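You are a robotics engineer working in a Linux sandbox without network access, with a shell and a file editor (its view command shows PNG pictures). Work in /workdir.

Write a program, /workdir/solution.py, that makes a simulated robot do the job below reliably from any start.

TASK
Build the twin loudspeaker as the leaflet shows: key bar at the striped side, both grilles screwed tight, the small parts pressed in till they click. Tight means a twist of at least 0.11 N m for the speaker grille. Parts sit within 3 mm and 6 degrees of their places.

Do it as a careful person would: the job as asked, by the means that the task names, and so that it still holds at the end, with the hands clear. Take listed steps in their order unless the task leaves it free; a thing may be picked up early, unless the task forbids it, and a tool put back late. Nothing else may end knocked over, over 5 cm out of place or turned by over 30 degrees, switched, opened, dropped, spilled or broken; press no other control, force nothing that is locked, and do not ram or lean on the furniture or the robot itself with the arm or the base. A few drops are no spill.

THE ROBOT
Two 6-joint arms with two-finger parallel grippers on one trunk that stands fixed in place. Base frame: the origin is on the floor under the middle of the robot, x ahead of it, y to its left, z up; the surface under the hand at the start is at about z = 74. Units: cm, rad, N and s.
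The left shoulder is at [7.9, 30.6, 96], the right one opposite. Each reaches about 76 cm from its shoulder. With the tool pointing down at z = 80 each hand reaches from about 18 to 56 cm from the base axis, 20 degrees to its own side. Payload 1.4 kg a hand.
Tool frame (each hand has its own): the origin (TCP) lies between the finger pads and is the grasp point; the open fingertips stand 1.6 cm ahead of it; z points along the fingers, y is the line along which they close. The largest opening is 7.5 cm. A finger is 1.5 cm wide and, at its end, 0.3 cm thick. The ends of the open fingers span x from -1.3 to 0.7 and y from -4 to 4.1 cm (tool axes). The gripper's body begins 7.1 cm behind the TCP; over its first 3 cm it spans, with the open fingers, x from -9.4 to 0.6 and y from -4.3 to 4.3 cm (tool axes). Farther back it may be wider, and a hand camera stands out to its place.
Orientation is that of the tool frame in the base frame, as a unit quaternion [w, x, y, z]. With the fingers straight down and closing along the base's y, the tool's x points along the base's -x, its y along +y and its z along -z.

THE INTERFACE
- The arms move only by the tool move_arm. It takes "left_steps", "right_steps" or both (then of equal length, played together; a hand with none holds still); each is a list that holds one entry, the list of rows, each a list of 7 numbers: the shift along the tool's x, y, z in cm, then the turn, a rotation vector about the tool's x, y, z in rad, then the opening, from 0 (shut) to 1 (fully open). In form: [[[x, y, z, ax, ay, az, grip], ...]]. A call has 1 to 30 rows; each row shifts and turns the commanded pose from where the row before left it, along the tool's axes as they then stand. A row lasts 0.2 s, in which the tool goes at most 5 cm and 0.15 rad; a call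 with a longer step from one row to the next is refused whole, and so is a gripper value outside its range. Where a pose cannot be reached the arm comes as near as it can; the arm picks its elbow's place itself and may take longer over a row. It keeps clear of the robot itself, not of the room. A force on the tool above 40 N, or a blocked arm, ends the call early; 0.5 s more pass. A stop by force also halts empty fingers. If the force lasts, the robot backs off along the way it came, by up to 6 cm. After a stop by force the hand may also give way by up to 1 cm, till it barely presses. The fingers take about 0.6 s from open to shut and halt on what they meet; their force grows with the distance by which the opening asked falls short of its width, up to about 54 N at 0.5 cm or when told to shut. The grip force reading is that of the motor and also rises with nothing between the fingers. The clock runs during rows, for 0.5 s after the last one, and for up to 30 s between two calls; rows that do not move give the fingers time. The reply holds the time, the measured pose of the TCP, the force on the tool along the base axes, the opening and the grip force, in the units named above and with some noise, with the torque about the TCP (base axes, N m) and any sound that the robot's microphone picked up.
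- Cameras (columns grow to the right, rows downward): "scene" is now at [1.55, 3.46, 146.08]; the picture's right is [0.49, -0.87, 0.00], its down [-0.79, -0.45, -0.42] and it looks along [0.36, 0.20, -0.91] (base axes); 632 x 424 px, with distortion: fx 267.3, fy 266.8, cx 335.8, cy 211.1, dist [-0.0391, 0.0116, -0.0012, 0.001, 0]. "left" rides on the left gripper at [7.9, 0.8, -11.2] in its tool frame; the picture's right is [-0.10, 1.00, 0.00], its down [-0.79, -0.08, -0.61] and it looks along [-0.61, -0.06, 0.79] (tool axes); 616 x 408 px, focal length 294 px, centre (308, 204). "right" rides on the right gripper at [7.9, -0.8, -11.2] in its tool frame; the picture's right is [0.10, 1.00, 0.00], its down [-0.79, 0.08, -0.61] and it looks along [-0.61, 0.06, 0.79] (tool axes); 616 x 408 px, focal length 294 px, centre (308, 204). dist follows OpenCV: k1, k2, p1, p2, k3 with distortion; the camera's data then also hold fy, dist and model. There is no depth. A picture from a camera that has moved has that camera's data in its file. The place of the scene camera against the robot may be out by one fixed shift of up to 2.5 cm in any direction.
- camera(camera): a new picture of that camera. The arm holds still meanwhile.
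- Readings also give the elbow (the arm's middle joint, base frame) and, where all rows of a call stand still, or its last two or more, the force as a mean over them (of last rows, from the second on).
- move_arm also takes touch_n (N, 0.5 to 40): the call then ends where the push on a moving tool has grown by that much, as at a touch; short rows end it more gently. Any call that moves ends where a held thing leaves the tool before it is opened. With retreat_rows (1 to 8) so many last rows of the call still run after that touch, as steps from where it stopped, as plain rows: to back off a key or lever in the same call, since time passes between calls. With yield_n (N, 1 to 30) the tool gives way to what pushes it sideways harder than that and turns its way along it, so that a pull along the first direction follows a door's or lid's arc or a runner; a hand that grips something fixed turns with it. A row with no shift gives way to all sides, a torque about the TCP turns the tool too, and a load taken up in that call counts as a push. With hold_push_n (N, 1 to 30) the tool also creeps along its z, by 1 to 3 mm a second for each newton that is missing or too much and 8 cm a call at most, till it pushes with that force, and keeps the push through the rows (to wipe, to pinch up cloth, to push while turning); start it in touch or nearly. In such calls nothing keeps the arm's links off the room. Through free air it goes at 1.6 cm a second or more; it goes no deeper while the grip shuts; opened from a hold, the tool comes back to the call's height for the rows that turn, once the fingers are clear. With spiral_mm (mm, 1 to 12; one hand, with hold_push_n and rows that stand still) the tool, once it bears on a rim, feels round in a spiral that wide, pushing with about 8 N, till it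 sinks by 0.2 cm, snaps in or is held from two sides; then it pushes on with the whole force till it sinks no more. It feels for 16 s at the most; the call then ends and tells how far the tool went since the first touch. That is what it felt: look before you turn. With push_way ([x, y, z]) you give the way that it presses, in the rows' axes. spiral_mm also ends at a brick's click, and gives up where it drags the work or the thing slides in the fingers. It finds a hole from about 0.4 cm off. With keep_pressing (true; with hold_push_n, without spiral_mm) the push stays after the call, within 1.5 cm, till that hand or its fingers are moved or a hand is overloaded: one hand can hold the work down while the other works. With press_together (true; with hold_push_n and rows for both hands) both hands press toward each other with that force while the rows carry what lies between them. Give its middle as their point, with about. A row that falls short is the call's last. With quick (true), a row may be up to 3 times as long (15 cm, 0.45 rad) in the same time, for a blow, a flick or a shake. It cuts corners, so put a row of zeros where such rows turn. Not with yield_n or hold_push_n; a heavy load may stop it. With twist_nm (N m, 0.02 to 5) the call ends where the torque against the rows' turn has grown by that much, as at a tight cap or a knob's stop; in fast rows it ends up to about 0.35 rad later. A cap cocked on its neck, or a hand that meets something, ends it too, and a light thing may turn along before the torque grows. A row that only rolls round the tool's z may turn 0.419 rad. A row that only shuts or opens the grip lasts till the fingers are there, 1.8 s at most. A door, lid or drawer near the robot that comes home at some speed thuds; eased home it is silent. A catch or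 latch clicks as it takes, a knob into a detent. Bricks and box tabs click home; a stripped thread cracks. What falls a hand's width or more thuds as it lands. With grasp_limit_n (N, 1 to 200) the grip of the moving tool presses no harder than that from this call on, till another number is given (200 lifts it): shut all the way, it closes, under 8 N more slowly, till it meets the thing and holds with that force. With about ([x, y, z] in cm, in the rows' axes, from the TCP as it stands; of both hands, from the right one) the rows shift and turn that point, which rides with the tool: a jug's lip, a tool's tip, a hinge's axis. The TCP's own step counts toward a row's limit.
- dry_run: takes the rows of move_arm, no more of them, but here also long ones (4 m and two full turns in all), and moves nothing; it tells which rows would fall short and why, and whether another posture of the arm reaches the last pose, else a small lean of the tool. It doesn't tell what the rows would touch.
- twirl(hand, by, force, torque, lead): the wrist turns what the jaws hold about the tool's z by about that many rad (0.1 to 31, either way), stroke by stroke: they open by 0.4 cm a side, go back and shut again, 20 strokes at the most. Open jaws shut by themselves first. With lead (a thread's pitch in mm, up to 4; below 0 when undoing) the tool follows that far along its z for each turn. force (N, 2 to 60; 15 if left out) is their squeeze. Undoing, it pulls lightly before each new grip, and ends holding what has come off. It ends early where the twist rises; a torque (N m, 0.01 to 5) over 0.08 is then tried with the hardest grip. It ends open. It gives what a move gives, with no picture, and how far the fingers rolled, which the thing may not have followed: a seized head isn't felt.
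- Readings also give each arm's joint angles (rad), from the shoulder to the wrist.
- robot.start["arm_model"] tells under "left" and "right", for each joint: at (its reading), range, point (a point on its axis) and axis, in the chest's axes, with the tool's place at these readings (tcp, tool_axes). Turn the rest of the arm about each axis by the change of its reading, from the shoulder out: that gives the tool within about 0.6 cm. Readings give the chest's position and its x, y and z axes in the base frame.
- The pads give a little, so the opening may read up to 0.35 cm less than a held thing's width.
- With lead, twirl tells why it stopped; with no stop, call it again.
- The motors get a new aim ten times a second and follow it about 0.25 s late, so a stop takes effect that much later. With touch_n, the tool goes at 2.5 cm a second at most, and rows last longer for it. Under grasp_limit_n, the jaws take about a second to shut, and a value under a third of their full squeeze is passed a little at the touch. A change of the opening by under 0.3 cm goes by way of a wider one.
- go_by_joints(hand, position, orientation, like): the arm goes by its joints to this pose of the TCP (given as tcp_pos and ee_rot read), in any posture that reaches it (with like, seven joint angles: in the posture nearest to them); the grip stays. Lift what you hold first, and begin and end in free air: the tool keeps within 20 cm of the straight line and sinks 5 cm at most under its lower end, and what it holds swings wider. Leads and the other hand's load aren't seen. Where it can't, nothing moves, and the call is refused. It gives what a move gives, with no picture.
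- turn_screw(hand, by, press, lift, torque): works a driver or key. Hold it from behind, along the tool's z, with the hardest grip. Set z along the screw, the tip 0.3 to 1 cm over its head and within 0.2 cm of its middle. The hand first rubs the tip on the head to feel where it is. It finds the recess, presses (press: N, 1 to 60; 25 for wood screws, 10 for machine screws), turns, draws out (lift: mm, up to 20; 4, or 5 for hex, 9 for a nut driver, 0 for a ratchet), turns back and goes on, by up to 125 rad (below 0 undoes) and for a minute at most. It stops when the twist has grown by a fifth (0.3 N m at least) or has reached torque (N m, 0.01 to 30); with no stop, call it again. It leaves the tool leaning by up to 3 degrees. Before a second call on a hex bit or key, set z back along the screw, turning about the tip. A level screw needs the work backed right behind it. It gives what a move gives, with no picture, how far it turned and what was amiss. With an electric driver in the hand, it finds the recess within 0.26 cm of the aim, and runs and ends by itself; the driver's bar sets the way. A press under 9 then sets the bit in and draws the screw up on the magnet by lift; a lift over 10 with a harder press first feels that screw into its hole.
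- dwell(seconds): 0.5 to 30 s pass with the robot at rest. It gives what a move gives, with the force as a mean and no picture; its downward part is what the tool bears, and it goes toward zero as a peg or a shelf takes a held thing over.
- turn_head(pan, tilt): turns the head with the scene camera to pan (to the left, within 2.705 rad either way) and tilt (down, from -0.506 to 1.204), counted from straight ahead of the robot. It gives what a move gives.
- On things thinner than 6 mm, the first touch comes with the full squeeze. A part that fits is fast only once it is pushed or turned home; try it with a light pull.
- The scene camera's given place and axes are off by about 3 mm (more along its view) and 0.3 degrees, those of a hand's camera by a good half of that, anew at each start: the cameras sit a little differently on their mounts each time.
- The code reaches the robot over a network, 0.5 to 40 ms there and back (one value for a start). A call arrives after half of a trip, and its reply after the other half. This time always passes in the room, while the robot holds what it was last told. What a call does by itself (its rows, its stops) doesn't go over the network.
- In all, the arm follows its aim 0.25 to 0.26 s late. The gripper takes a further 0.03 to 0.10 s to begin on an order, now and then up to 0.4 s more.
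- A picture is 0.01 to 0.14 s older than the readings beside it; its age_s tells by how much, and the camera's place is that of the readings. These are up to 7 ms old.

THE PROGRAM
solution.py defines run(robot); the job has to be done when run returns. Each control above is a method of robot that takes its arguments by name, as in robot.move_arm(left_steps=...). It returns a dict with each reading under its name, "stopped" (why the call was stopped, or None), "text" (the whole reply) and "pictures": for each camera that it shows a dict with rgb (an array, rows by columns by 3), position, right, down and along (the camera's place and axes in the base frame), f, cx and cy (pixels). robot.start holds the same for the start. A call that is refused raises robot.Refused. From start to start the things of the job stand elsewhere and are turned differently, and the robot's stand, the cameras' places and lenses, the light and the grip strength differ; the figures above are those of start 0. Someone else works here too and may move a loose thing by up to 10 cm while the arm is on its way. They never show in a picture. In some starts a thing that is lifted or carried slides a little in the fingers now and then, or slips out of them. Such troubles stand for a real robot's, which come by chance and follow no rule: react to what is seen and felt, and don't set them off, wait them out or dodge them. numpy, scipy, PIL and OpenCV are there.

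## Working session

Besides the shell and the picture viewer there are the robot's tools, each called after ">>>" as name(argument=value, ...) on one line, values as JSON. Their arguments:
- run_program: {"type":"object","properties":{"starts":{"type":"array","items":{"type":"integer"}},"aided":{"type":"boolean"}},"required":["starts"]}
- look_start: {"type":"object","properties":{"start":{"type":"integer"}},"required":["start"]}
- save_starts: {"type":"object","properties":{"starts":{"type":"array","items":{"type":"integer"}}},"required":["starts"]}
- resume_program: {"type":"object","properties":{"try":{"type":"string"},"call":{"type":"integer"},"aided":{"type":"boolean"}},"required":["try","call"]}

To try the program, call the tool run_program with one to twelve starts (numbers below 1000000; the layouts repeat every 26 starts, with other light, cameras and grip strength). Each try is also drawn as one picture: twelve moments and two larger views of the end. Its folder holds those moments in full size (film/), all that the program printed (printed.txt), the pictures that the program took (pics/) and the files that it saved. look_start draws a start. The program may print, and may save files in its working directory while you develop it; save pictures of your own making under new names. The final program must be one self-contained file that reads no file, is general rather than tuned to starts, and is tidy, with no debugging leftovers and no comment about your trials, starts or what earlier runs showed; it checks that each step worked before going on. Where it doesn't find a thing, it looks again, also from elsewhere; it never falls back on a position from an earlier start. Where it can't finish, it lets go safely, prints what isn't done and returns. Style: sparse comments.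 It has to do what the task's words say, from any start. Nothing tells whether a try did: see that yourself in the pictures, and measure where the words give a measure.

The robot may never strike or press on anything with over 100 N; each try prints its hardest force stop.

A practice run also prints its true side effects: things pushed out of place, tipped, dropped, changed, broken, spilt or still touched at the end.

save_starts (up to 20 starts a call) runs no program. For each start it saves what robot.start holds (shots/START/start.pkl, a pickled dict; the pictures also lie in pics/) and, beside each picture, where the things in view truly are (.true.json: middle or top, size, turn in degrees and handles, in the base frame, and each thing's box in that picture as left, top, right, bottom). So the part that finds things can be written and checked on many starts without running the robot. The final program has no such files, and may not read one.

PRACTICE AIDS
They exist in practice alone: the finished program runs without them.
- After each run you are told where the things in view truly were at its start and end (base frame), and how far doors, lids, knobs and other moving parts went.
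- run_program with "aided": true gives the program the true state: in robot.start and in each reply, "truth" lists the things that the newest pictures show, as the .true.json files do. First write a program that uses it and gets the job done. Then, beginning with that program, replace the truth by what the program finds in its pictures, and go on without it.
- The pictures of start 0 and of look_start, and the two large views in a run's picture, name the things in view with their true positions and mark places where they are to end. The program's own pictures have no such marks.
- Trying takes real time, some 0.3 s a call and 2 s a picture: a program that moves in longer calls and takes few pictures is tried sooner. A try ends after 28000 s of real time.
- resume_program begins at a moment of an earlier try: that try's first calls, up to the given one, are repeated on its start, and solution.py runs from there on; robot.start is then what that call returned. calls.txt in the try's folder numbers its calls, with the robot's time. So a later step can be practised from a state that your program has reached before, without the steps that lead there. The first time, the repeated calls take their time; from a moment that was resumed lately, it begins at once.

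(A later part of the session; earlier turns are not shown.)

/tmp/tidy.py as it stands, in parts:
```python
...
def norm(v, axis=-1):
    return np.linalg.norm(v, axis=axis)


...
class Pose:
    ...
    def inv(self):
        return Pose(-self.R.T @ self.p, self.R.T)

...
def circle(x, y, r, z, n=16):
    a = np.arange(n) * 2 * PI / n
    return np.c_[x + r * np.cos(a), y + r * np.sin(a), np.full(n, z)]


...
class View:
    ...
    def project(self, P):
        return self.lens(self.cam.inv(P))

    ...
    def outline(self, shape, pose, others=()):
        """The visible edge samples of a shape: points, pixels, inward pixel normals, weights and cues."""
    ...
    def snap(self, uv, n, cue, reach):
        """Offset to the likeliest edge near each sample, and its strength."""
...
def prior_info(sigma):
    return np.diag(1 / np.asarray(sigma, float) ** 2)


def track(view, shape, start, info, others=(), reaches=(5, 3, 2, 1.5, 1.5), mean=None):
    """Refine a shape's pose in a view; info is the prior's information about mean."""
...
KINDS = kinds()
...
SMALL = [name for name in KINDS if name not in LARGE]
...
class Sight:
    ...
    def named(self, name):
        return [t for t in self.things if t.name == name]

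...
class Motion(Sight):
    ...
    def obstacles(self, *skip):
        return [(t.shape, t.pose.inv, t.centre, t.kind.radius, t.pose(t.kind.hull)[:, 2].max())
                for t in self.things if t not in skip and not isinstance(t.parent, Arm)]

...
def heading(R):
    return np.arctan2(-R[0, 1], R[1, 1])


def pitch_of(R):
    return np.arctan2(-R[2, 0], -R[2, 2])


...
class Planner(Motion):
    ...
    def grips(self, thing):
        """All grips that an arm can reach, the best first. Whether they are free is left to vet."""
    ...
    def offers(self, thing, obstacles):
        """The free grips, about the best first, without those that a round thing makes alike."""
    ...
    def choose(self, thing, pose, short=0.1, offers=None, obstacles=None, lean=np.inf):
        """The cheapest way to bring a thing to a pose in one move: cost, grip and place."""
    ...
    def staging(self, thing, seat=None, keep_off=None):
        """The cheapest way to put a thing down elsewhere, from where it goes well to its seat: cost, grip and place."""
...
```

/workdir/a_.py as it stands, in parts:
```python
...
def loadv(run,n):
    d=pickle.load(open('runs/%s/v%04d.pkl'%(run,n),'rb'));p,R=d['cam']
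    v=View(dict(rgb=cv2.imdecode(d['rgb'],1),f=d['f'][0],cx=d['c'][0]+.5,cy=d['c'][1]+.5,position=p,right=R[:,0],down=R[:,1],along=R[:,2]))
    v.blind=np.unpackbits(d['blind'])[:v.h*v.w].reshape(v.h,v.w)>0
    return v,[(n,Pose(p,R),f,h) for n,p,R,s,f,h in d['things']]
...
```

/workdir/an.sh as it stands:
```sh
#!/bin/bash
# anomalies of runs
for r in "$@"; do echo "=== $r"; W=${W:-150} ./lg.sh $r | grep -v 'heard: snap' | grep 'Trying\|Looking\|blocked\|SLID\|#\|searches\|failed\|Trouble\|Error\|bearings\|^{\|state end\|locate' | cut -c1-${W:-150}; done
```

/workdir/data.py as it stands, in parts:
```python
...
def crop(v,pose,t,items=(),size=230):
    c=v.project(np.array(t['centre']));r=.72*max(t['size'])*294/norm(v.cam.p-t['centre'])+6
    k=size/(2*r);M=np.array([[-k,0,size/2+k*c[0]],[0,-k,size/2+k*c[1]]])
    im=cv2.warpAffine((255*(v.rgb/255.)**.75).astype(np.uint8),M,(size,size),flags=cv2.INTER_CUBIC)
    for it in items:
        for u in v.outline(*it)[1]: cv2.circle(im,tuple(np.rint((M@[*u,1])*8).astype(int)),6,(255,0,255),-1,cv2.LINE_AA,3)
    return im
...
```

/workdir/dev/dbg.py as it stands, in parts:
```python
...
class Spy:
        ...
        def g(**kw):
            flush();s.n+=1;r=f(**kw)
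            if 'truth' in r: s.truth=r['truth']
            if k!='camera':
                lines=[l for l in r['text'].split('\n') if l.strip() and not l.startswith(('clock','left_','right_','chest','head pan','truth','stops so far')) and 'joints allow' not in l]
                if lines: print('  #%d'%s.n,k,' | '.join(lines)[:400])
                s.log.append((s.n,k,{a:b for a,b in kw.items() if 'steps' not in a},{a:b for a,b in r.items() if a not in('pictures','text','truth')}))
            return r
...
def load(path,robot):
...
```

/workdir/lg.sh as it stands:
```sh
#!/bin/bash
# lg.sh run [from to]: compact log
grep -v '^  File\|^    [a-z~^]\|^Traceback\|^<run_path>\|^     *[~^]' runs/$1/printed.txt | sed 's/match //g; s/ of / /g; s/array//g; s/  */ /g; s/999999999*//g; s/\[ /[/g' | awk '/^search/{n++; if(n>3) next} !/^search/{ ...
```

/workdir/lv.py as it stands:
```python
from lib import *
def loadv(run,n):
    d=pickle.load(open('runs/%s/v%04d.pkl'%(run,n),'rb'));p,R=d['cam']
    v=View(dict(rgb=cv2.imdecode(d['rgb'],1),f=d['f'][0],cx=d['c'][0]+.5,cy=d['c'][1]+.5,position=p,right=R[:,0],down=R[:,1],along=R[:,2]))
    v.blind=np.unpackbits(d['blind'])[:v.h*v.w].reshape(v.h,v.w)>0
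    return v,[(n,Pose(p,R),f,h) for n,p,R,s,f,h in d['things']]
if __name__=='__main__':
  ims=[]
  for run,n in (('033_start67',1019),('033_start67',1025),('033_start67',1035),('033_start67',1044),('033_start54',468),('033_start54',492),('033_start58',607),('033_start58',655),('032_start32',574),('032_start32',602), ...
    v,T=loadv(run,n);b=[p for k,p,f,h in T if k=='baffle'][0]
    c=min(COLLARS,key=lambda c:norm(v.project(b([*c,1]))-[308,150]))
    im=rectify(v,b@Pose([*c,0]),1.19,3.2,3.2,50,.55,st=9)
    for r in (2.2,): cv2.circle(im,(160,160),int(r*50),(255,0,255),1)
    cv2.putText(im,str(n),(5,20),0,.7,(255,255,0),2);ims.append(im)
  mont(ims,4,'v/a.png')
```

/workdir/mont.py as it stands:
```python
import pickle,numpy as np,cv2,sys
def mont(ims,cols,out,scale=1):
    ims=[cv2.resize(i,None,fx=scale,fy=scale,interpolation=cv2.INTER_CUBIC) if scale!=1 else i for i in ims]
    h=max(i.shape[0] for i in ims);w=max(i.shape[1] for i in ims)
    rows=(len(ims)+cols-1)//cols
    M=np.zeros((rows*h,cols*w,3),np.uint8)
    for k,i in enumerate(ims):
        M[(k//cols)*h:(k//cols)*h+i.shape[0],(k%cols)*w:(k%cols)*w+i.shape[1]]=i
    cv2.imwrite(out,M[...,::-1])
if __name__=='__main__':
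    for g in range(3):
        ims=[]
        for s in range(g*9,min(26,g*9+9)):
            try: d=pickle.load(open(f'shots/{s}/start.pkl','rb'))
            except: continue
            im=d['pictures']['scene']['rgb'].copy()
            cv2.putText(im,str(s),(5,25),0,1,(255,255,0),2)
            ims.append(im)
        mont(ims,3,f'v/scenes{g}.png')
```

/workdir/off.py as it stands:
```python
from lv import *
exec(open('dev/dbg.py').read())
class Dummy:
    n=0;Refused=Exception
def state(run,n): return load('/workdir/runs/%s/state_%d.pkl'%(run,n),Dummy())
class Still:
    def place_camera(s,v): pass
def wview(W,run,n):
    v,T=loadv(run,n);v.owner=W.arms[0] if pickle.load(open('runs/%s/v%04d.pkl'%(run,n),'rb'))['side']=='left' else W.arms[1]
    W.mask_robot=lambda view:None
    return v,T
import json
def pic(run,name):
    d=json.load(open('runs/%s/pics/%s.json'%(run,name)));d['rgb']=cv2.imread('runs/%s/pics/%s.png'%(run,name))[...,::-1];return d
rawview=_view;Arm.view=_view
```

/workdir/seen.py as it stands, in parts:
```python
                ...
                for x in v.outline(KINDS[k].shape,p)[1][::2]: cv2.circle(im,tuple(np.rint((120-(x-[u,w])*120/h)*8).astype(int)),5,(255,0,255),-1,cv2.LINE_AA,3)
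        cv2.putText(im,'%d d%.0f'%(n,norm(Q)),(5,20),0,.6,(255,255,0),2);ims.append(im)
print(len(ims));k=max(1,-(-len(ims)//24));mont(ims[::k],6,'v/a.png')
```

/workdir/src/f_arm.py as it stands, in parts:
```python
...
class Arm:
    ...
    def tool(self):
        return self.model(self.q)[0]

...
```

```bash
cd /workdir; ./an.sh 047_start159 047_start160 047_start165 047_start178 2>&1 | cut -c1-190 | head -150
```

```text
=== 047_start159
bearings True 0 38
   (+3 searches)
{'tube': -1} []
Looking for the case again.
 blocked [2.73 0.02 6.74] [0.45 -0.49 -0.18] 203
 blocked [1.18 -0.08 6.12] [0.44 -0.15 -0.28] 210
 blocked [-1.53 -0.63 6.45] [0.23 0.78 0.04] 218
 blocked [-1.19 1.91 6.23] [0.24 0.59 -0.22] 226
 blocked [0.35 -2.16 6.92] [0.24 -0. -0.21] 233
 blocked [1.17 2.67 7.58] [0.41 0.53 0.14] 243
Trying again: the pad doesn't go in.
 blocked [2.54 -1.31 7.32] [-0.32 -0.27 -0.28] 275
 blocked [2.98 -0.3 8.13] [0.11 -1.06 -0.53] 333
   (+11 searches)
   (+2 searches)
   (+1 searches)
   (+3 searches)
Trying again: no way to fit the amplifier.
   (+1 searches)
Trying again: no way to fit the amplifier.
Trying again: no way to fit the amplifier.
Trying again: no way to fit the amplifier.
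Trying again: no way to fit the amplifier.
== state failed after call 1181 real 2901 s, cpu 814
=== 047_start160
bearings True 0 38
{} []
Looking for the driver again.
 blocked [-2.93 1.13 7.03] [0.24 0.8 -0.25] 171
 blocked [2.19 -0.6 7.96] [0.12 -0.01 -0.17] 179
Looking for the battery again.
 blocked [2.74 -1.02 7.22] [0.16 0.14 -0.22] 298
Trying again: the amplifier has shifted in the fingers.
 SLID 0.27 198 held 0.65 205 1 [-0.12 0. 2.29] [-2.8 1.15 119.54] 333
 blocked [2.56 -1.54 12.53] [-0.89 0.17 2.01] 537
 blocked [2.94 -1.78 12.46] [-1.01 0.36 1.97] 545
 #727 move_arm stopped in row 11 (left hand): the held thing left the tool; the commanded pose is now the measured one
Looking for the driver again.
 #746 move_arm stopped in row 10 (left hand): the held thing left the tool; the commanded pose is now the measured one
Looking for the driver again.
 hosts [0.81 205, 0.82 378] [1, 1] SLID 0.23 68 held 0.66 52 1 [-0.8 -0. 4.11] [1.62 -3.99 -132.06] 786
Looking for the driver again.
 hosts [0.85 290, 0.89 201] [3, 0] SLID 0.69 33 held 0.87 38 2 [-0.13 -0. 2.17] [-5.61 -0.79 87.56] 1392
 blocked [0.24 0.83 6.78] [-3.25 -4.01 1.19] 1392
 hosts [0.84 256, 0.86 182] [2, 0] SLID 0.52 34 held 0.67 32 2 [-0.26 0. 2.23] [-0.49 0.1 78.34] 1402
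== state end after call 1519 real 2855 s, cpu 344
=== 047_start165
bearings True 0 38
{} [(radio at 46.6, -11.4, 35)]
Looking for the case again.
Looking for the pad again.
Looking for the pad again.
 blocked [0.73 -1.25 5.44] [-0.35 -0.17 0.26] 217
 blocked [0.77 -1.47 5.33] [-0.5 -0.13 0.15] 223
 blocked [0.74 -0.74 5.6 ] [-0.54 -0.51 0.23] 232
 blocked [-0.1 -1.79 6.39] [-1.18 -0.24 1.28] 242
 blocked [1.17 -0.53 5.82] [-0.9 -0.87 0.57] 250
 blocked [4.16 -7.52 8.08] [-2.04 -1.49 1.08] 281
Trying again: the battery doesn't go in.
 blocked [1.85 -0.51 7.5 ] [0.34 -0.71 -0.03] 346
 blocked [1.34 -0.23 8.08] [-0.1 -0.55 1.05] 1171
 blocked [2.2 -0.74 7.89] [-0.17 -0.64 1.31] 1179
 hosts [0.70 220, 0.87 236] [6, 6] locate 0.78 67 [0.53 -3.74 1.51] [-27.39 -11.6 45.48] 1256
 hosts [0.71 266, 0.81 249] [1, 6] locate 0.42 47 [0.53 -3.74 1.51] [-27.41 -11.61 45.48] 1258
 hosts [0.77 244, 0.68 252] [0, 5] locate 0.54 65 [0.96 -4.19 0.48] [-26.28 -11.36 45.49] 1260
 hosts [0.68 140, 0.76 221] [2, 7] locate 0.35 58 [0.96 -4.19 0.48] [-26.26 -11.35 45.49] 1262
 hosts [0.75 120, 0.67 221] [2, 1] locate 0.20 48 [0.96 -4.19 0.48] [-26.27 -11.36 45.49] 1264
Looking for the yellow again.
 hosts [0.69 221, 0.84 233] [1, 7] locate 0.76 44 [0.58 -3.84 0.75] [-2.55 0.35 46.49] 1267
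 hosts [0.71 266, 0.88 236] [2, 5] locate 0.62 54 [0.59 -3.79 0.72] [-0.3 -1. 46.46] 1269
 hosts [0.78 237, 0.74 228] [0, 4] locate 0.66 54 [0.59 -3.76 0.69] [1.02 -0.61 46.48] 1271
 hosts [0.70 222, 0.88 236] [3, 5] locate 0.61 56 [0.45 -3.76 0.83] [-0.18 3.01 46.49] 1275
 hosts [0.69 263, 0.88 232] [1, 4] locate 0.66 55 [0.5 -3.78 0.7 ] [1.02 2.04 46.52] 1277
 hosts [0.77 243, 0.74 225] [2, 3] locate 0.67 53 [0.51 -3.76 0.68] [1.78 1.93 46.53] 1279
 hosts [0.76 254, 0.76 142] [3, 2] locate 0.73 67 [-4.94 -3.95 1.17] [-15.45 -25.87 -43.72] 1425
 hosts [0.69 296, 0.76 131] [0, 5] locate 0.53 67 [-4.66 -4.25 0.48] [-14.81 -25.78 -43.87] 1427
 hosts [0.88 150, 0.77 129] [6, 4] locate 0.33 65 [-4.66 -4.26 0.48] [-14.8 -25.8 -43.87] 1429
 hosts [0.76 143, 0.65 97] [2, 3] locate 0.35 63 [-4.66 -4.25 0.48] [-14.81 -25.8 -43.87] 1431
 hosts [0.70 99, 0.69 136] [0, 1] locate 0.30 66 [-4.66 -4.26 0.48] [-14.8 -25.8 -43.87] 1433
Looking for the red again.
 hosts [0.75 259, 0.73 137] [1, 3] locate 0.76 39 [-4.75 -4.2 0.37] [-6.21 -6.7 -44.25] 1436
 hosts [0.66 293, 0.80 117] [1, 5] locate 0.71 40 [-4.98 -3.85 0.74] [-1.86 -2.51 -44.37] 1438
 hosts [0.77 190, 0.73 129] [1, 4] locate 0.66 54 [-5.02 -3.87 0.71] [-2.96 -0.87 -44.32] 1440
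== state end after call 1454 real 2469 s, cpu 155
=== 047_start178
bearings True 0 42
{} []
 blocked [1.65 -1.83 7.64] [-0.21 -0.22 -0.12] 274
 blocked [1.09 -1.21 7.3 ] [-0.01 -0.05 -0.16] 290
 #307 move_arm stopped in row 20 (right hand): the force on the tool passed its limit at 40 N (the readings are from after the stop); the commanded po
 #311 go_by_joints stopped (right hand): the force on the tool passed its limit at 40 N (the readings are from after the stop); the commanded pose is 
Looking for the radio again.
 blocked [1.01 0.65 12.45] [-0.52 0.18 1.92] 505
Looking for the rivet again.
   (+27 searches)
   (+15 searches)
== state failed rivet after call 750 real 1250 s, cpu 165
 hosts [0.77 299, 0.88 314] [3, 12] SLID 0.73 47 held 0.89 48 0 [0.42 -0.01 2.83] [0.65 -1.31 54.49] 1153
Looking for the white again.
Looking for the white again.
== state end after call 1451 real 2595 s, cpu 255
```

```bash
cd /workdir && grep -n -v "hosts\|rethink" runs/047_start159/printed.txt | cut -c1-170 | sed -n 1,110p; grep -n "rethink amp" runs/047_start159/printed.txt | head -12 | cut -c1-150
```

```text
1:bearings True 0 38
47:search ['amplifier', 'tube'] [39.  63.  74.8] 5.20
48:search ['amplifier', 'tube'] [66.  66.  74.8] 4.52
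49:search ['amplifier', 'tube'] [36.  24.  74.8] 4.16
50:search ['amplifier', 'tube'] [33.  51.  74.8] 3.99
51:search ['amplifier', 'tube'] [ 36.  -48.   74.8] 3.99
52:search ['amplifier', 'tube'] [ 78.  -45.   74.8] 3.53
59:search ['amplifier', 'tube'] [ 30.  -27.   74.8] 2.87
60:search ['amplifier', 'tube'] [84.  39.  74.8] 2.76
67:search ['amplifier', 'tube'] [51.  33.  74.8] 2.40
70:search ['tube'] [30.  36.  74.8] 2.30
71:search ['tube'] [39.  75.  74.8] 2.20
72:search ['tube'] [ 57.  -42.   74.8] 2.20
73:[leaflet at 85.9, 5.1, case at 59.6, 9.9, rack at 59.5, -13.8, baffle at 42.4, 36.6, battery at 56.5, 31.7, pad at 60.5, 40.5, pad at 57.6, 46.1, driver at 43.3, -1.4,
74:{'tube': -1} []
75:== state inspected after call 149 real 439 s, cpu 143
76:case to [40. 18. 74.] 177.36161243906452 []
77:shift case at 59.6, 9.9 left pitch 18 [40. 18. 74.] tilt 0
78:  grip miss [-0.23 -0.67  0.96]  width 0.28 of 0.25 54.5 160
79:   held match 0.54 of 294 0 [ 1.39 -5.67  4.28] [ -0.07  -0.35 177.24]  166
80:  set down [ 0.37 -0.27 -0.74] [0.1  0.22 0.19]
81:Looking for the case again.
82:Traceback (most recent call last):
83:  File "solution.py", line 2386, in set_down
84:    self.recognise(arm.view(), thing)
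85:    ~~~~~~~~~~~~~~^^^^^^^^^^^^^^^^^^^
86:  File "solution.py", line 2251, in recognise
87:    raise Lost(thing)
88:<run_path>.Lost: case at 40.1, 18.0
89: 173
90:== state case after call 179 real 484 s, cpu 149
91:fit pad at 57.6, 46.0 left pitch -0 cost 1.3 short 0.0
92:  grip miss [-0.27  0.35  0.51]  width 4.94 of 5.0 20.8 189
95:  aligned [ 0.48 -0.36  9.89] [ 0.2  -0.18 -0.06] 199
96:  lowered [ 2.29 -0.22  6.09] [ 0.38 -0.28 -0.03] to 2.637929216915198 200
97:  urged 3.5 [2.4  0.16 5.77] 201
99:  blocked [2.73 0.02 6.74] [ 0.45 -0.49 -0.18] 203
101:  aligned [ 0.86 -0.15 10.64] [ 0.33 -0.15 -0.23] 206
102:  lowered [ 1.02 -0.21  5.59] [ 0.34 -0.09 -0.31] to 2.637929216915198 207
103:  urged 3.5 [1.07 0.13 5.41] 208
105:  blocked [ 1.18 -0.08  6.12] [ 0.44 -0.15 -0.28] 210
107:  aligned [ 0.26 -1.28 10.04] [-0.06  0.31  0.01] 214
108:  lowered [-1.   -0.93  6.25] [0.05 0.68 0.  ] to 2.637929216915198 215
109:  urged 3.5 [-1.15 -0.45  6.14] 216
111:  blocked [-1.53 -0.63  6.45] [0.23 0.78 0.04] 218
113:  aligned [-0.55  0.99  9.38] [ 0.03  0.43 -0.19] 222
114:  lowered [-1.46  1.55  5.76] [ 0.17  0.61 -0.18] to 2.637929216915198 223
115:  urged 3.5 [-1.57  1.82  5.31] 224
117:  blocked [-1.19  1.91  6.23] [ 0.24  0.59 -0.22] 226
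119:  aligned [-0.63 -2.9  10.42] [-0.    0.16 -0.24] 229
120:  lowered [-0.29 -2.33  6.2 ] [ 0.21  0.15 -0.21] to 2.637929216915198 230
121:  urged 3.5 [-0.32 -2.14  5.93] 231
123:  blocked [ 0.35 -2.16  6.92] [ 0.24 -0.   -0.21] 233
125:  aligned [ 0.68  2.92 10.13] [0.18 0.33 0.1 ] 239
126:  lowered [0.61 2.59 6.88] [0.22 0.64 0.07] to 2.637929216915198 240
127:  urged 3.5 [0.77 2.7  6.69] 241
129:  blocked [1.17 2.67 7.58] [0.41 0.53 0.14] 243
130:Trying again: the pad doesn't go in.
131:Traceback (most recent call last):
132:  File "solution.py", line 2544, in insert
133:    self.enter(arm, place, seat, thing.home)
134:    ~~~~~~~~~~^^^^^^^^^^^^^^^^^^^^^^^^^^^^^^
135:  File "solution.py", line 2538, in enter
136:    raise Trouble("the %s doesn't go in" % thing.name)
137:<run_path>.Trouble: the pad doesn't go in
138: 244
139:   held match 0.81 of 57 1 [0.07 0.02 1.76] [   0.02   -0.54 -179.4 ]  249
140:  set down [-0.44  2.21  0.46] [0.11 0.35 0.02]
141:fit pad at 34.0, -1.8 left pitch 10 cost 0.5 short 0.0
142:  grip miss [-0.03  0.5   0.3 ]  width 4.95 of 5.0 26.5 263
145:  aligned [-0.44 -1.12  9.33] [-0.32  0.21 -0.16] 271
146:  lowered [ 2.49 -1.84  6.41] [-0.43 -0.35 -0.16] to 0.10000000000000009 272
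147:  urged 3.5 [ 2.56 -1.53  6.32] 273
149:  blocked [ 2.54 -1.31  7.32] [-0.32 -0.27 -0.28] 275
151:  aligned [ 0.96 -0.64 10.81] [-0.25 -0.08 -0.11] 278
152:  lowered [0.34 0.19 0.95] [ 0.05  0.36 -0.07] to 0.10000000000000009 279
153:  down [0.57 0.11 0.67] [ 0.04  0.32 -0.07] 280
154:  bore 3 [0.24 0.22 0.63] [-1.   0.6  3.3] 281
156:== state pad after call 286 real 620 s, cpu 153
157:fit pad at 60.6, 40.4 left pitch 33 cost 1.6 short 0.0
158:  grip miss [ 0.26 -0.35  0.92]  width 4.95 of 5.0 21.3 293
161:  aligned [ 0.76 -0.13  9.58] [-0.25 -0.02 -0.01] 300
162:  lowered [0.   0.09 0.97] [-0.11  0.36 -0.02] to 0.10000000000000009 301
163:  down [0.09 0.05 0.62] [-0.12  0.35 -0.02] 302
164:  bore 3 [0.05 0.06 0.57] [-0.9  0.   2.5] 303
166:== state pad after call 308 real 649 s, cpu 156
167:fit battery at 56.5, 31.6 left pitch 10 cost 0.1 short 0.0
168:  grip miss [ 1.37 -0.14  0.41]  width 3.65 of 3.7 21.1 321
171:  aligned [-0.7  -0.13  9.99] [-0.01 -0.35 -0.51] 329
172:  lowered [ 1.44 -0.08  6.7 ] [ 0.05 -0.78 -0.49] to 0.5000000000000004 330
173:  urged 3.5 [1.55 0.03 6.82] 331
175:  blocked [ 2.98 -0.3   8.13] [ 0.11 -1.06 -0.53] 333
177:  aligned [-0.11  0.13 10.87] [ 0.15 -0.55  0.05] 336
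178:  lowered [ 0.41 -0.04  1.42] [ 0.12 -0.57  0.02] to 0.5000000000000004 337
179:  down [ 0.54 -0.06  1.1 ] [ 0.11 -0.6   0.02] 338
180:  bore 3 [ 0.63 -0.09  1.03] [0.5 0.  3.1] 339
182:== state battery after call 344 real 694 s, cpu 157
183:rake amplifier at 70.6, 34.5 True pitch 37 [ 0.05 -0.28  1.58] depth 3.8 6.5 [ 0.03  0.06 -0.14] [ 7.9  0.  -1. ] 351
184:  drawn [-6.49 -0.35 -0.11] [ 5.5  0.1 -0.8] 353
190:search ['amplifier'] [69.  36.  74.8] 5.23
292:search ['amplifier'] [48.   6.  74.8] 2.55
298:search ['amplifier'] [ 30.  -15.   74.8] 0.49
299:search ['amplifier'] [ 30.  -36.   74.8] 0.49
300:search ['amplifier'] [ 42.  -45.   74.8] 0.48
301:search ['amplifier'] [ 51.  -48.   74.8] 0.48
302:search ['amplifier'] [ 48.  -21.   74.8] 0.48
303:search ['amplifier'] [36.   0.  74.8] 0.48
304:search ['amplifier'] [30.  27.  74.8] 0.48
305:search ['amplifier'] [33.  51.  74.8] 0.48
306:search ['amplifier'] [60.  66.  74.8] 0.46
5:  rethink amplifier [70.03 34.37] 0 1 m0.33 margin 54 of 54 ['0.33/0.41'] []
32:  rethink amplifier [70.01 34.65] 0 1 m0.32 margin 54 of 54 ['0.32/0.43'] []
37:  rethink amplifier [69.99 34.69] 0 1 m0.31 margin 52 of 52 ['0.31/0.41'] []
42:  rethink amplifier [69.97 34.7 ] 0 1 m0.30 margin 51 of 51 ['0.30/0.43'] []
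61:  rethink amplifier [70.22 34.76] 0 1 m0.44 margin 62 of 96 ['0.44/0.46'] [('amplifier', 180)]
63:  rethink amplifier [70.01 34.62] 0 2 m0.43 margin 202 of 202 ['0.44/0.46', '0.43/0.43'] [('amplifier', 180)]
64:  rethink amplifier [70.02 34.6 ] 0 3 m0.42 margin 287 of 287 ['0.44/0.46', '0.43/0.43', '0.40/0.34'] [('amplifier', 180)]
65:  rethink amplifier [70.32 34.64] 0 3 m0.43 margin 313 of 313 ['0.43/0.43', '0.40/0.34', '0.45/0.46'] [('amplifier', 180)]
66:  rethink amplifier [70.09 34.63] 0 3 m0.43 margin 230 of 272 ['0.40/0.34', '0.45/0.46', '0.43/0.42'] [('amplifier', 180)]
68:  rethink amplifier [70.43 35.17] 0 1 m0.40 margin 5 of 20 ['0.40/0.42'] [('amplifier', 180)]
69:  rethink amplifier [70.37 34.58] 0 2 m0.48 margin 149 of 149 ['0.42/0.41', '0.50/0.48'] [('amplifier', 180)]
185:  rethink amplifier [65.41 34.26] 0 1 m0.46 margin 136 of 136 ['0.46/0.45'] []
```

```bash
cd /workdir && sed -n 183,200p runs/047_start159/printed.txt | cut -c1-150; sed -n 305,335p runs/047_start159/printed.txt | cut -c1-150; ls runs/047_start159/o*.jpg | tail -8; cat zz.py | head -40; grep -n "def amplifier_shape" -A32 src/d_parts.py; grep -n '"amplifier"' src/d_parts.py
```

```text
rake amplifier at 70.6, 34.5 True pitch 37 [ 0.05 -0.28  1.58] depth 3.8 6.5 [ 0.03  0.06 -0.14] [ 7.9  0.  -1. ] 351
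  drawn [-6.49 -0.35 -0.11] [ 5.5  0.1 -0.8] 353
  rethink amplifier [65.41 34.26] 0 1 m0.46 margin 136 of 136 ['0.46/0.45'] []
  rethink amplifier [65.6  34.38] 0 2 m0.44 margin 227 of 227 ['0.47/0.45', '0.41/0.37'] []
  rethink amplifier [65.64 34.14] 0 3 m0.46 margin 374 of 374 ['0.46/0.45', '0.41/0.37', '0.49/0.51'] []
  rethink rivet [51.46 20.07] 90 1 m0.49 margin 2 of 7 ['0.49/0.36'] [('white', 90)]
  rethink amplifier [65.71 34.18] 0 3 m0.47 margin 365 of 365 ['0.41/0.37', '0.49/0.51', '0.51/0.54'] []
search ['amplifier'] [69.  36.  74.8] 5.23
  rethink amplifier [65.64 34.24] 0 1 m0.46 margin 114 of 114 ['0.46/0.51'] []
  rethink amplifier [65.6 34.4] 0 2 m0.44 margin 205 of 205 ['0.46/0.51', '0.41/0.37'] []
  rethink amplifier [65.68 34.16] 0 3 m0.45 margin 342 of 342 ['0.46/0.51', '0.42/0.37', '0.48/0.49'] []
  rethink rivet [51.31 18.46] 69 1 m0.53 margin 2 of 7 ['0.53/0.29'] [('rivet', 90)]
  rethink amplifier [65.42 34.39] 0 3 m0.44 margin 349 of 349 ['0.42/0.37', '0.48/0.49', '0.42/0.44'] []
  rethink amplifier [65.61 34.22] 0 3 m0.47 margin 393 of 393 ['0.48/0.49', '0.42/0.44', '0.52/0.50'] []
  rethink amplifier [65.6  34.24] 0 1 m0.50 margin 142 of 142 ['0.50/0.48'] []
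  rethink amplifier [65.62 34.38] 0 2 m0.46 margin 234 of 234 ['0.50/0.48', '0.42/0.37'] []
  rethink amplifier [65.39 34.39] 0 3 m0.44 margin 360 of 360 ['0.50/0.48', '0.42/0.37', '0.41/0.46'] []
  rethink rivet [51.44 21.78] 91 1 m0.51 margin 1 of 8 ['0.51/0.49'] [('knob', 91)]
search ['amplifier'] [33.  51.  74.8] 0.48
search ['amplifier'] [60.  66.  74.8] 0.46
search ['amplifier'] [42.  57.  74.8] 0.39
search ['amplifier'] [30.  69.  74.8] 0.39
search ['amplifier'] [30.  75.  74.8] 0.39
search ['amplifier'] [51.  57.  74.8] 0.39
search ['amplifier'] [51.  33.  74.8] 0.39
  rethink amplifier [65.49 34.34] 0 1 m0.38 margin 40 of 40 ['0.38/0.41'] []
search ['amplifier'] [51.  27.  74.8] 0.39
search ['amplifier'] [54.   9.  74.8] 0.39
  rethink amplifier [65.53 34.41] 0 1 m0.34 margin 45 of 45 ['0.34/0.41'] []
search ['amplifier'] [33.   6.  74.8] 0.39
search ['amplifier'] [30.   3.  74.8] 0.39
search ['amplifier'] [30.  -3.  74.8] 0.39
search ['amplifier'] [ 30.  -12.   74.8] 0.39
search ['amplifier'] [ 60.  -30.   74.8] 0.39
  rethink tube [70.95 -8.87] 0 1 m0.59 margin 10 of 23 ['0.59/0.74'] [('tube', 79)]
  rethink white [ 45.08 -32.69] 90 1 m0.62 margin 1 of 7 ['0.62/0.74'] [('rivet', 89)]
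  rethink tube [71.3  -8.84] 0 2 m0.55 margin 32 of 59 ['0.60/0.76', '0.53/0.76'] [('tube', 79)]
  rethink tube [71.14 -8.92] 0 3 m0.55 margin 39 of 86 ['0.59/0.74', '0.53/0.76', '0.56/0.78'] [('tube', 80)]
  rethink tube [71.06 -8.82] 0 3 m0.55 margin 33 of 99 ['0.53/0.76', '0.56/0.78', '0.55/0.74'] [('tube', 77)]
  rethink tube [71.09 -8.79] 0 3 m0.57 margin 35 of 98 ['0.57/0.78', '0.56/0.74', '0.57/0.80'] [('tube', 77)]
search ['amplifier'] [ 60.  -51.   74.8] 0.32
search ['amplifier'] [ 45.  -54.   74.8] 0.32
  rethink amplifier [65.72 34.42] 0 1 m0.48 margin 105 of 105 ['0.48/0.51'] []
  rethink amplifier [65.64 34.49] 0 2 m0.44 margin 194 of 194 ['0.48/0.51', '0.40/0.38'] []
  rethink amplifier [65.83 34.21] 0 3 m0.46 margin 342 of 342 ['0.48/0.51', '0.40/0.38', '0.50/0.53'] []
  rethink white [51.55 22.87] 89 1 m0.51 margin 0 of 11 ['0.51/0.41'] [('rivet', 89)]
  rethink rivet [51.52 18.86] 72 1 m0.45 margin 7 of 7 ['0.45/0.34'] [('yellow', 89)]
  rethink amplifier [65.47 34.33] 0 3 m0.44 margin 355 of 355 ['0.40/0.38', '0.50/0.53', '0.41/0.44'] []
  rethink tube [71.17 -8.84] 0 1 m0.54 margin 20 of 37 ['0.54/0.79'] [('knob', 0)]
runs/047_start159/o1167.jpg
runs/047_start159/o1169.jpg
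runs/047_start159/o1171.jpg
runs/047_start159/o1173.jpg
runs/047_start159/o1175.jpg
runs/047_start159/o1177.jpg
runs/047_start159/o1179.jpg
runs/047_start159/o1181.jpg
# zz.py run x0 y0 x1 y1 (flipped picture px) n n n : raw and overlay crops
import sys,glob,cv2,numpy as np,pickle
from mont import mont
d=glob.glob('runs/'+sys.argv[1])[0];x0,y0,x1,y1=map(int,sys.argv[2:6]);ims=[];k=min(380/(x1-x0),420/(y1-y0))
for a in sys.argv[6:]:
    n=min((int(f[-8:-4]) for f in glob.glob(d+'/o*.jpg')),key=lambda n:abs(n-int(a)))
    raw=cv2.imdecode(pickle.load(open(d+'/v%04d.pkl'%n,'rb'))['rgb'],1)[:300][::-1,::-1]
    raw=(255*(raw/255.)**.75).astype(np.uint8);o=cv2.imread(d+'/o%04d.jpg'%n)[...,::-1]
    a=cv2.resize(raw[y0:y1,x0:x1],None,fx=k,fy=k,interpolation=cv2.INTER_CUBIC);b=cv2.resize(o[y0*3//2:y1*3//2,x0*3//2:x1*3//2],a.shape[1::-1],interpolation=cv2.INTER_CUBIC)
    im=np.vstack([a,b]);cv2.putText(im,str(n),(5,20),0,.7,(255,255,0),2);ims.append(im)
mont(ims,min(len(ims),6),'v/a.png')
124:def amplifier_shape():
125-    S = Shape(0.18).paint("green").box(0, 0, 3.3, 2.3, 0, 0.16)
126-    S.pen(1, LIGHT, GREEN).rect(0, 0, 3.3, 2.3, 0.16, 0.15).pen(1, ANY, GREEN, True).rect(0, 0, 3.3, 2.3, 0, 0.15)
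127-    S.paint("steel").box(0.5, 0, 1.11, 1.11, 0.16, 1.35).pen(0.6, GREY).rect(0.5, 0, 1.11, 1.11, 0.16)
128-    S.pen(0.6, LIGHT).rect(0.5, 0, 1.11, 1.11, 1.35)
129-    S.paint("black").box(*SOCKET, 0.44, 0.95, 0.16, 0.83).pen(1, LIGHT, GREY).rect(*SOCKET, 0.44, 0.95, 0.83)
130-    S.pen(1, DARK).rect(*SOCKET, 0.44, 0.95, 0.16).pen(1, LIGHT).rect(*SOCKET, 0.17, 0.63, 0.83, 0.02, hole=True)
131-    for s in (1, -1):
132-        S.pen(1.5, GREEN).ring(s * 2.7, s * 1.7, 0.21, 0.16, hole=True)
133-    for y in (-0.55, -1.52):
134-        S.drum(2.65, y, 0.36, 0.16, 1.3).pen(0.4, GREY).ring(2.65, y, 0.36, 1.3).flank(2.65, y, 0.36, 0.16, 0.36, 1.3)
135-    return S
136-
137-
138-def rack_shape():
139-    return Shape(0.3).paint("navy").block(10.05, 4.38, 0, 1.17, BLUE)
140-
141-
142-def leaflet_shape():
143-    S = Shape().paint("white").lump([(x, y, z) for y in (-22.2, 22.2) for x, z in ((-1, 0), (15, 24.5), (18, 0))]).paint(None)
144-    for u in np.arange(12) / 12:
145-        S.box(9 + 7 * u, 0, 9 - 7 * u, 21.2, 25 * u, 25 * u + 2.1)
146-    return S
147-
148-
149-class Kind:
150-    """period is the turn about z that leaves the part as it was, 0 for a round one.
151-    A grip is a point between the pads, the way they close (None for any), the width, and how far out on the fingers.
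152-    It can lie as in rests, and falls back to one of them from those in leans."""
153-
154-    def __init__(self, shape, count, period, grips=(), mass=0.01, flips=True):
155-        self.shape, self.count, self.period, self.grips, self.mass = shape, count, period, grips, mass
156-        self.hull = np.concatenate([P for P, _ in shape.lumps])
189:        "amplifier": Kind(amplifier_shape(), 1, 2 * PI, [((0.5, 0, 0.9), way, 2.2, 1.1) for way in (PI / 2, 0)], 0.02),
```

```bash
cd /workdir && cat > crop.py <<'E'
# crop.py run x y z half cols n n n : raw (top) and overlay (bottom) around a point
from off import *
import sys,glob
from mont import mont
run=sys.argv[1];p=np.array(list(map(float,sys.argv[2:5])));H=float(sys.argv[5]);cols=int(sys.argv[6]);ims=[]
have=sorted(int(f[-8:-4]) for f in glob.glob('runs/%s/v[0-9]*.pkl'%run))
want=[]
for a in sys.argv[7:]:
    if '-' in a: lo,hi=map(int,a.split('-'));want+=[n for n in have if lo<=n<=hi]
    else: want.append(min(have,key=lambda n:abs(n-int(a))))
for n in want:
    v,T=loadv(run,n);q=v.cam.inv(p)
    if q[2]<3: continue
    u=v.project(p);h=H*v.f[0]/q[2]
    if not(0<u[0]<v.w and 0<u[1]<v.h) or norm(q)>45: continue
    S=1440//cols;k=S/(2*h)
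    M=np.array([[-k,0,S/2+k*u[0]],[0,-k,S/2+k*u[1]]])
    im=cv2.warpAffine((255*(v.rgb/255.)**.75).astype(np.uint8),M,(S,S),flags=cv2.INTER_CUBIC);o=im.copy()
    for name,tp,tR,*_ in pickle.load(open('runs/%s/v%04d.pkl'%(run,n),'rb'))['things']:
        if name!='leaflet' and norm(tp-p)<H+KINDS[name].radius:
            for w in v.outline(KINDS[name].shape,Pose(tp,tR))[1]: cv2.circle(o,tuple(np.rint((M@np.r_[w,1])*8).astype(int)),8,(255,0,255),-1,cv2.LINE_AA,3)
    cv2.putText(im,'%d d%.0f'%(n,norm(q)),(3,18),0,.6,(255,255,0),2);ims.append(np.vstack([im,o]))
mont(ims[:3*cols],min(len(ims),cols),'v/a.png')
E
python crop.py 047_start159 61.2 33.1 74.5 5 4 1175-1181
```

```text
(no output)
```

View /workdir/v/a.png

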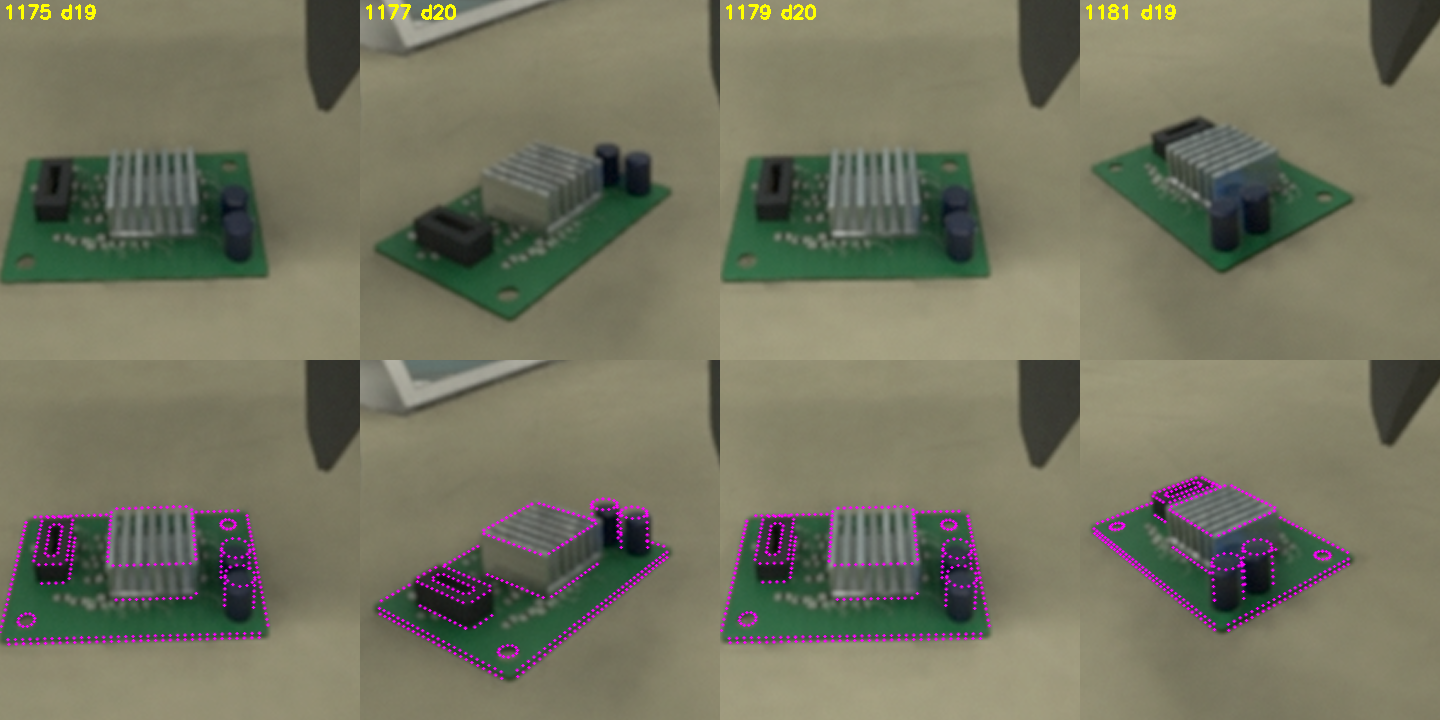

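```bash
cd /workdir && cat > s4.py <<'E'
from off import *
import time
run='047_start159'
W=state(run,1181)
t=W.named('amplifier')[0];seat=[s for s in W.plan if s.name=='amplifier'][0]
print(t,t.sure,np.degrees(t.pose.yaw),np.degrees(t.pose.tilt),t.pose.p,'seat',seat.pose.p,np.degrees(seat.pose.yaw))
print([u for u in W.things if norm(u.centre-t.centre)<16 or u.parent is None and u.name in SMALL and norm(u.centre-seat.pose.p)<16])
obs=W.obstacles(t)
G=W.grips(t);print(len(G),[(g.arm.side,round(g.cost,1),round(np.degrees(pitch_of(t.pose.R@g.tool.R))),round(np.degrees(heading(t.pose.R@g.tool.R)))) for g in G[:14]])
O=list(W.offers(t,obs));print('offers',len(O))
print(W.choose(t,seat.pose,seat.short,lean=seat.lean)[0]);c,g,p=W.staging(t,seat);print(c,p and (p.pose.p,np.degrees(p.pose.yaw)))
for n in (1175,1177,1181):
    v,T=loadv(run,n)
    pose=[Pose(a[1],a[2]) for a in pickle.load(open('runs/%s/v%04d.pkl'%(run,n),'rb'))['things'] if a[0]=='amplifier'][0]
    fit=track(v,t.shape,pose,prior_info([.3,.3,.1,.01,.01,.05]))
    P,uv,nn,w,cue=v.outline(t.shape,fit.pose);d,g=v.snap(uv,nn,cue,1.5)
    s=g*g/(g*g+4)*np.exp(-(d/.9)**2)
    board=(np.abs(P[:,0])>3.29)|(np.abs(P[:,1])>2.29)
    key=[(bool(b),round(z,2),int(c)) for b,z,c in zip(board,P[:,2],cue)]
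    print(n,fit)
    for k in sorted(set(key)):
        m=np.array([a==k for a in key])
        if w[m].sum()>3: print('   ',k,'w %.0f  s %.2f  g %.1f d %.2f'%(w[m].sum(),(s*w)[m].sum()/w[m].sum(),np.median(g[m]),np.median(d[m])))
E
python s4.py
```

```text
amplifier at 60.6, 34.2 False -91.17533350643221 0.0 [60.64 34.52 74.  ] seat [35.31 19.57 74.91] 177.534437416834
[red at 35.8, 6.2, rivet at 44.7, 8.9, amplifier at 60.6, 34.2]
6 [('left', np.float64(0.3), 18, -1), ('left', np.float64(0.4), 26, -1), ('left', np.float64(0.7), 33, -1), ('left', np.float64(1.1), 40, -1), ('left', np.float64(1.4), 46, -1), ('left', np.float64(1.7), 52, -1)]
offers 0
inf
inf None
1175 match 0.51 of 240
    (False, np.float64(0.16), 2) w 10  s 0.85  g 13.0 d 0.26
    (False, np.float64(0.16), 6) w 29  s 0.41  g 4.9 d -0.04
    (False, np.float64(0.16), 8) w 8  s 0.39  g 1.9 d 0.50
    (False, np.float64(0.83), 1) w 23  s 0.62  g 10.1 d -0.04
    (False, np.float64(0.83), 8) w 11  s 0.21  g 1.0 d -0.13
    (False, np.float64(1.3), 8) w 9  s 0.02  g 0.0 d 0.00
    (False, np.float64(1.35), 1) w 23  s 0.50  g 8.8 d -0.43
    (True, np.float64(0.0), 6) w 35  s 0.86  g 7.1 d 0.16
    (True, np.float64(0.16), 1) w 35  s 0.06  g 0.0 d 0.00
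    (True, np.float64(0.16), 6) w 51  s 0.73  g 5.8 d 0.17
1177 match 0.53 of 217
    (False, np.float64(0.16), 2) w 11  s 0.78  g 10.9 d -0.05
    (False, np.float64(0.16), 6) w 16  s 0.11  g 4.5 d -0.20
    (False, np.float64(0.16), 8) w 11  s 0.26  g 1.6 d 0.39
    (False, np.float64(0.83), 1) w 26  s 0.75  g 9.1 d -0.16
    (False, np.float64(0.83), 8) w 12  s 0.16  g 0.5 d 0.00
    (False, np.float64(1.3), 8) w 7  s 0.01  g 0.0 d 0.00
    (False, np.float64(1.35), 1) w 21  s 0.40  g 4.5 d -0.21
    (True, np.float64(0.0), 6) w 47  s 0.90  g 6.5 d 0.03
    (True, np.float64(0.16), 1) w 47  s 0.40  g 1.2 d 0.10
    (True, np.float64(0.16), 6) w 15  s 0.69  g 3.8 d -0.03
1181 match 0.45 of 219
    (False, np.float64(0.16), 6) w 26  s 0.25  g 3.8 d 0.01
    (False, np.float64(0.16), 8) w 6  s 0.21  g 1.3 d 0.56
    (False, np.float64(0.83), 1) w 22  s 0.20  g 7.9 d 0.00
    (False, np.float64(0.83), 8) w 11  s 0.02  g 0.0 d 0.00
    (False, np.float64(1.3), 8) w 9  s 0.03  g 0.0 d 0.00
    (False, np.float64(1.35), 1) w 22  s 0.39  g 12.9 d -0.61
    (True, np.float64(0.0), 6) w 45  s 0.89  g 5.9 d 0.08
    (True, np.float64(0.16), 1) w 45  s 0.37  g 0.8 d 0.00
    (True, np.float64(0.16), 6) w 23  s 0.81  g 5.8 d 0.05
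```

```bash
cd /workdir && grep -n -v "hosts" runs/047_start178/printed.txt | cut -c1-175 | grep -n -i "rake\|drawn\|rivet\|stopped\|shift\|state" | grep -v "search \[" | sed -n 1,90p
```

```text
6:6:  rethink rivet [36.98 12.37] 0 1 m0.59 margin 1 of 8 ['0.59/0.96'] [('knob', 0)]
8:8:  rethink rivet [70.93 -2.67] 0 1 m0.78 margin 18 of 35 ['0.78/0.20'] [('knob', 0)]
14:14:  rethink rivet [ 47.06 -25.45] 0 1 m0.71 margin 16 of 41 ['0.71/0.60'] [('rivet', 64)]
17:17:  rethink rivet [ 42.54 -32.  ] 0 1 m0.60 margin 11 of 26 ['0.60/0.60'] [('rivet', 90)]
19:19:  rethink rivet [ 48.41 -30.71] 0 1 m0.60 margin 5 of 30 ['0.60/0.80'] [('rivet', 69)]
21:21:  rethink rivet [ 42.49 -32.13] 0 2 m0.69 margin 70 of 75 ['0.60/0.60', '0.73/0.11'] [('tweeter', 162)]
23:23:  rethink rivet [ 48.42 -30.81] 0 2 m0.70 margin 46 of 69 ['0.60/0.80', '0.76/0.17'] [('white', 0)]
29:29:== state inspected after call 71 real 164 s, cpu 46
31:31:shift driver at 35.3, 12.3 left pitch 10 [36. 52. 74.] tilt 0
35:35:shift case at 53.5, 9.3 left pitch 10 [36. 10. 74.] tilt 0
39:39:== state case after call 110 real 215 s, cpu 49
46:50:== state pad after call 138 real 253 s, cpu 53
47:51:rake pad at 74.7, 36.9 True pitch 49 [0.05 0.28 1.58] depth 2.8 6.5 [ 0.26 -0.02  0.25] [-11.   -1.6   4.3] 144
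48:52:  drawn [-6.26 -0.94  0.21] [ 0.5 -0.5  0.6] 146
51:55:shift pad at 69.0, 35.0 left pitch 52 [50. 16. 74.] tilt 0
61:69:== state pad after call 201 real 345 s, cpu 65
68:79:== state battery after call 224 real 376 s, cpu 67
69:80:shift amplifier at 70.1, 21.0 left pitch 46 [51.95 13.72 74.  ] tilt 0
87:106:== state amplifier after call 302 real 472 s, cpu 71
88:107:shift radio at 67.0, -9.5 right pitch 40 [ 44. -20.  74.] tilt 0
89:108:  #307 move_arm stopped in row 20 (right hand): the force on the tool passed its limit at 40 N (the readings are from after the stop); the commanded pose is now the measur
90:109:  #311 go_by_joints stopped (right hand): the force on the tool passed its limit at 40 N (the readings are from after the stop); the commanded pose is now the measured one
103:122:shift radio at 67.1, -9.4 right pitch 46 [ 44. -20.  74.] tilt 0
117:139:== state radio after call 385 real 597 s, cpu 83
125:152:== state baffle after call 417 real 646 s, cpu 86
126:153:shift rivet at 47.0, -25.6 right pitch 10 [ 32. -10.  74.] tilt 0
130:157:fit rivet at 31.9, -10.1 left pitch 10 cost 0.5 short 0.3
139:171:== state rivet after call 481 real 744 s, cpu 93
140:172:fit rivet at 42.6, -32.0 right pitch 18 cost 1.2 short 0.2
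154:193:== state rivet after call 528 real 822 s, cpu 96
155:194:fit rivet at 48.5, -30.7 right pitch 10 cost 0.3 short 0.2
164:208:== state rivet after call 573 real 887 s, cpu 98
165:209:shift rivet at 71.1, -3.2 right pitch 52 [ 46. -22.  74.] tilt 0
167:211:Looking for the rivet again.
174:218:<run_path>.Lost: rivet at 71.1, -3.2
178:222:  rethink rivet [ 85.5  -28.14] 71 1 m0.55 margin 1 of 7 ['0.55/0.89'] [('rivet', 90)]
186:230:  rethink rivet [74.79 -4.89] 0 1 m0.52 margin 1 of 15 ['0.52/0.85'] [('white', 0)]
187:231:  rethink white [ 62.41 -17.18] 60 1 m0.90 margin 4 of 4 ['0.90/-0.24'] [('rivet', 70)]
191:235:  rethink rivet [75.71 -4.77] 0 2 m0.42 margin 4 of 16 ['0.52/0.85', '0.31/-0.10'] [('white', 0)]
193:237:  rethink rivet [75.5  -4.43] 0 3 m0.39 margin 8 of 18 ['0.51/0.85', '0.31/-0.10', '0.36/-0.10'] [('white', 59)]
226:270:  rethink rivet [47.56  4.58] 90 1 m0.00 margin 1 of 2 ['0.00/0.23'] [('rivet', 180)]
245:289:  rethink knob [75.74 -0.78] 38 1 m0.73 margin 0 of 15 ['0.73/-0.09'] [('rivet', 71)]
260:304:<run_path>.Trouble: the rivet is nowhere to be seen
261:305:== state failed rivet after call 750 real 1250 s, cpu 165
267:315:== state driver after call 775 real 1290 s, cpu 168
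273:324:== state driver after call 797 real 1331 s, cpu 170
288:347:== state grille after call 921 real 1605 s, cpu 175
305:373:== state grille after call 1057 real 1907 s, cpu 181
315:388:== state tube after call 1101 real 1975 s, cpu 184
325:403:== state tweeter after call 1140 real 2042 s, cpu 186
337:418:== state knob after call 1178 real 2106 s, cpu 187
338:419:shift yellow at 66.6, 7.7 left pitch 40 [48. 20. 74.] tilt 0
351:436:== state yellow after call 1253 real 2209 s, cpu 191
352:437:shift white at 65.8, -25.5 right pitch 26 [ 48. -30.  74.] tilt 0
365:450:  rethink knob [ 85.91 -48.21] 0 1 m0.27 margin 5 of 6 ['0.27/0.11'] [('rivet', 90)]
371:456:  rethink rivet [ 71.08 -53.8 ] 69 1 m0.20 margin -2 of -2 ['0.20/0.21'] [('knob', 44)]
373:458:  rethink rivet [ 88.91 -52.91] 0 1 m0.21 margin 4 of 4 ['0.21/0.05'] [('rivet', 89)]
374:459:  rethink rivet [ 88.97 -52.93] 0 1 m0.20 margin 4 of 4 ['0.20/0.07'] [('rivet', 70)]
375:460:  rethink rivet [ 88.9  -52.91] 0 1 m0.21 margin 4 of 4 ['0.21/0.08'] [('rivet', 70)]
376:461:  rethink rivet [ 88.92 -52.91] 0 1 m0.21 margin 0 of 4 ['0.21/0.05'] [('white', 0)]
377:462:  rethink rivet [ 81.37 -53.44] 0 1 m0.17 margin 1 of 1 ['0.17/0.06'] [('rivet', 70)]
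378:463:  rethink rivet [ 81.34 -53.44] 0 1 m0.17 margin 2 of 2 ['0.17/0.06'] [('rivet', 70)]
379:464:  rethink white [ 67.52 -26.06] 90 1 m0.48 margin 0 of 15 ['0.48/0.62'] [('rivet', 92)]
388:473:rake white at 67.4, -26.1 True pitch 32 [ 0.05 -0.28  1.58] depth 2.1 3.5 [-0.18  0.   -0.34] [-2.7 -0.5  3. ] 1297
389:474:  drawn [-3.37 -0.36 -0.24] [ 8.5  1.1 -1.2] 1299
394:479:shift white at 64.2, -25.7 right pitch 26 [ 48. -30.  74.] tilt 0
411:496:shift white at 47.8, -30.1 right pitch 0 [ 48.   -29.08  74.17] tilt 60
424:514:== state white after call 1411 real 2513 s, cpu 253
433:528:== state red after call 1449 real 2588 s, cpu 255
434:529:== state end after call 1451 real 2595 s, cpu 255
```

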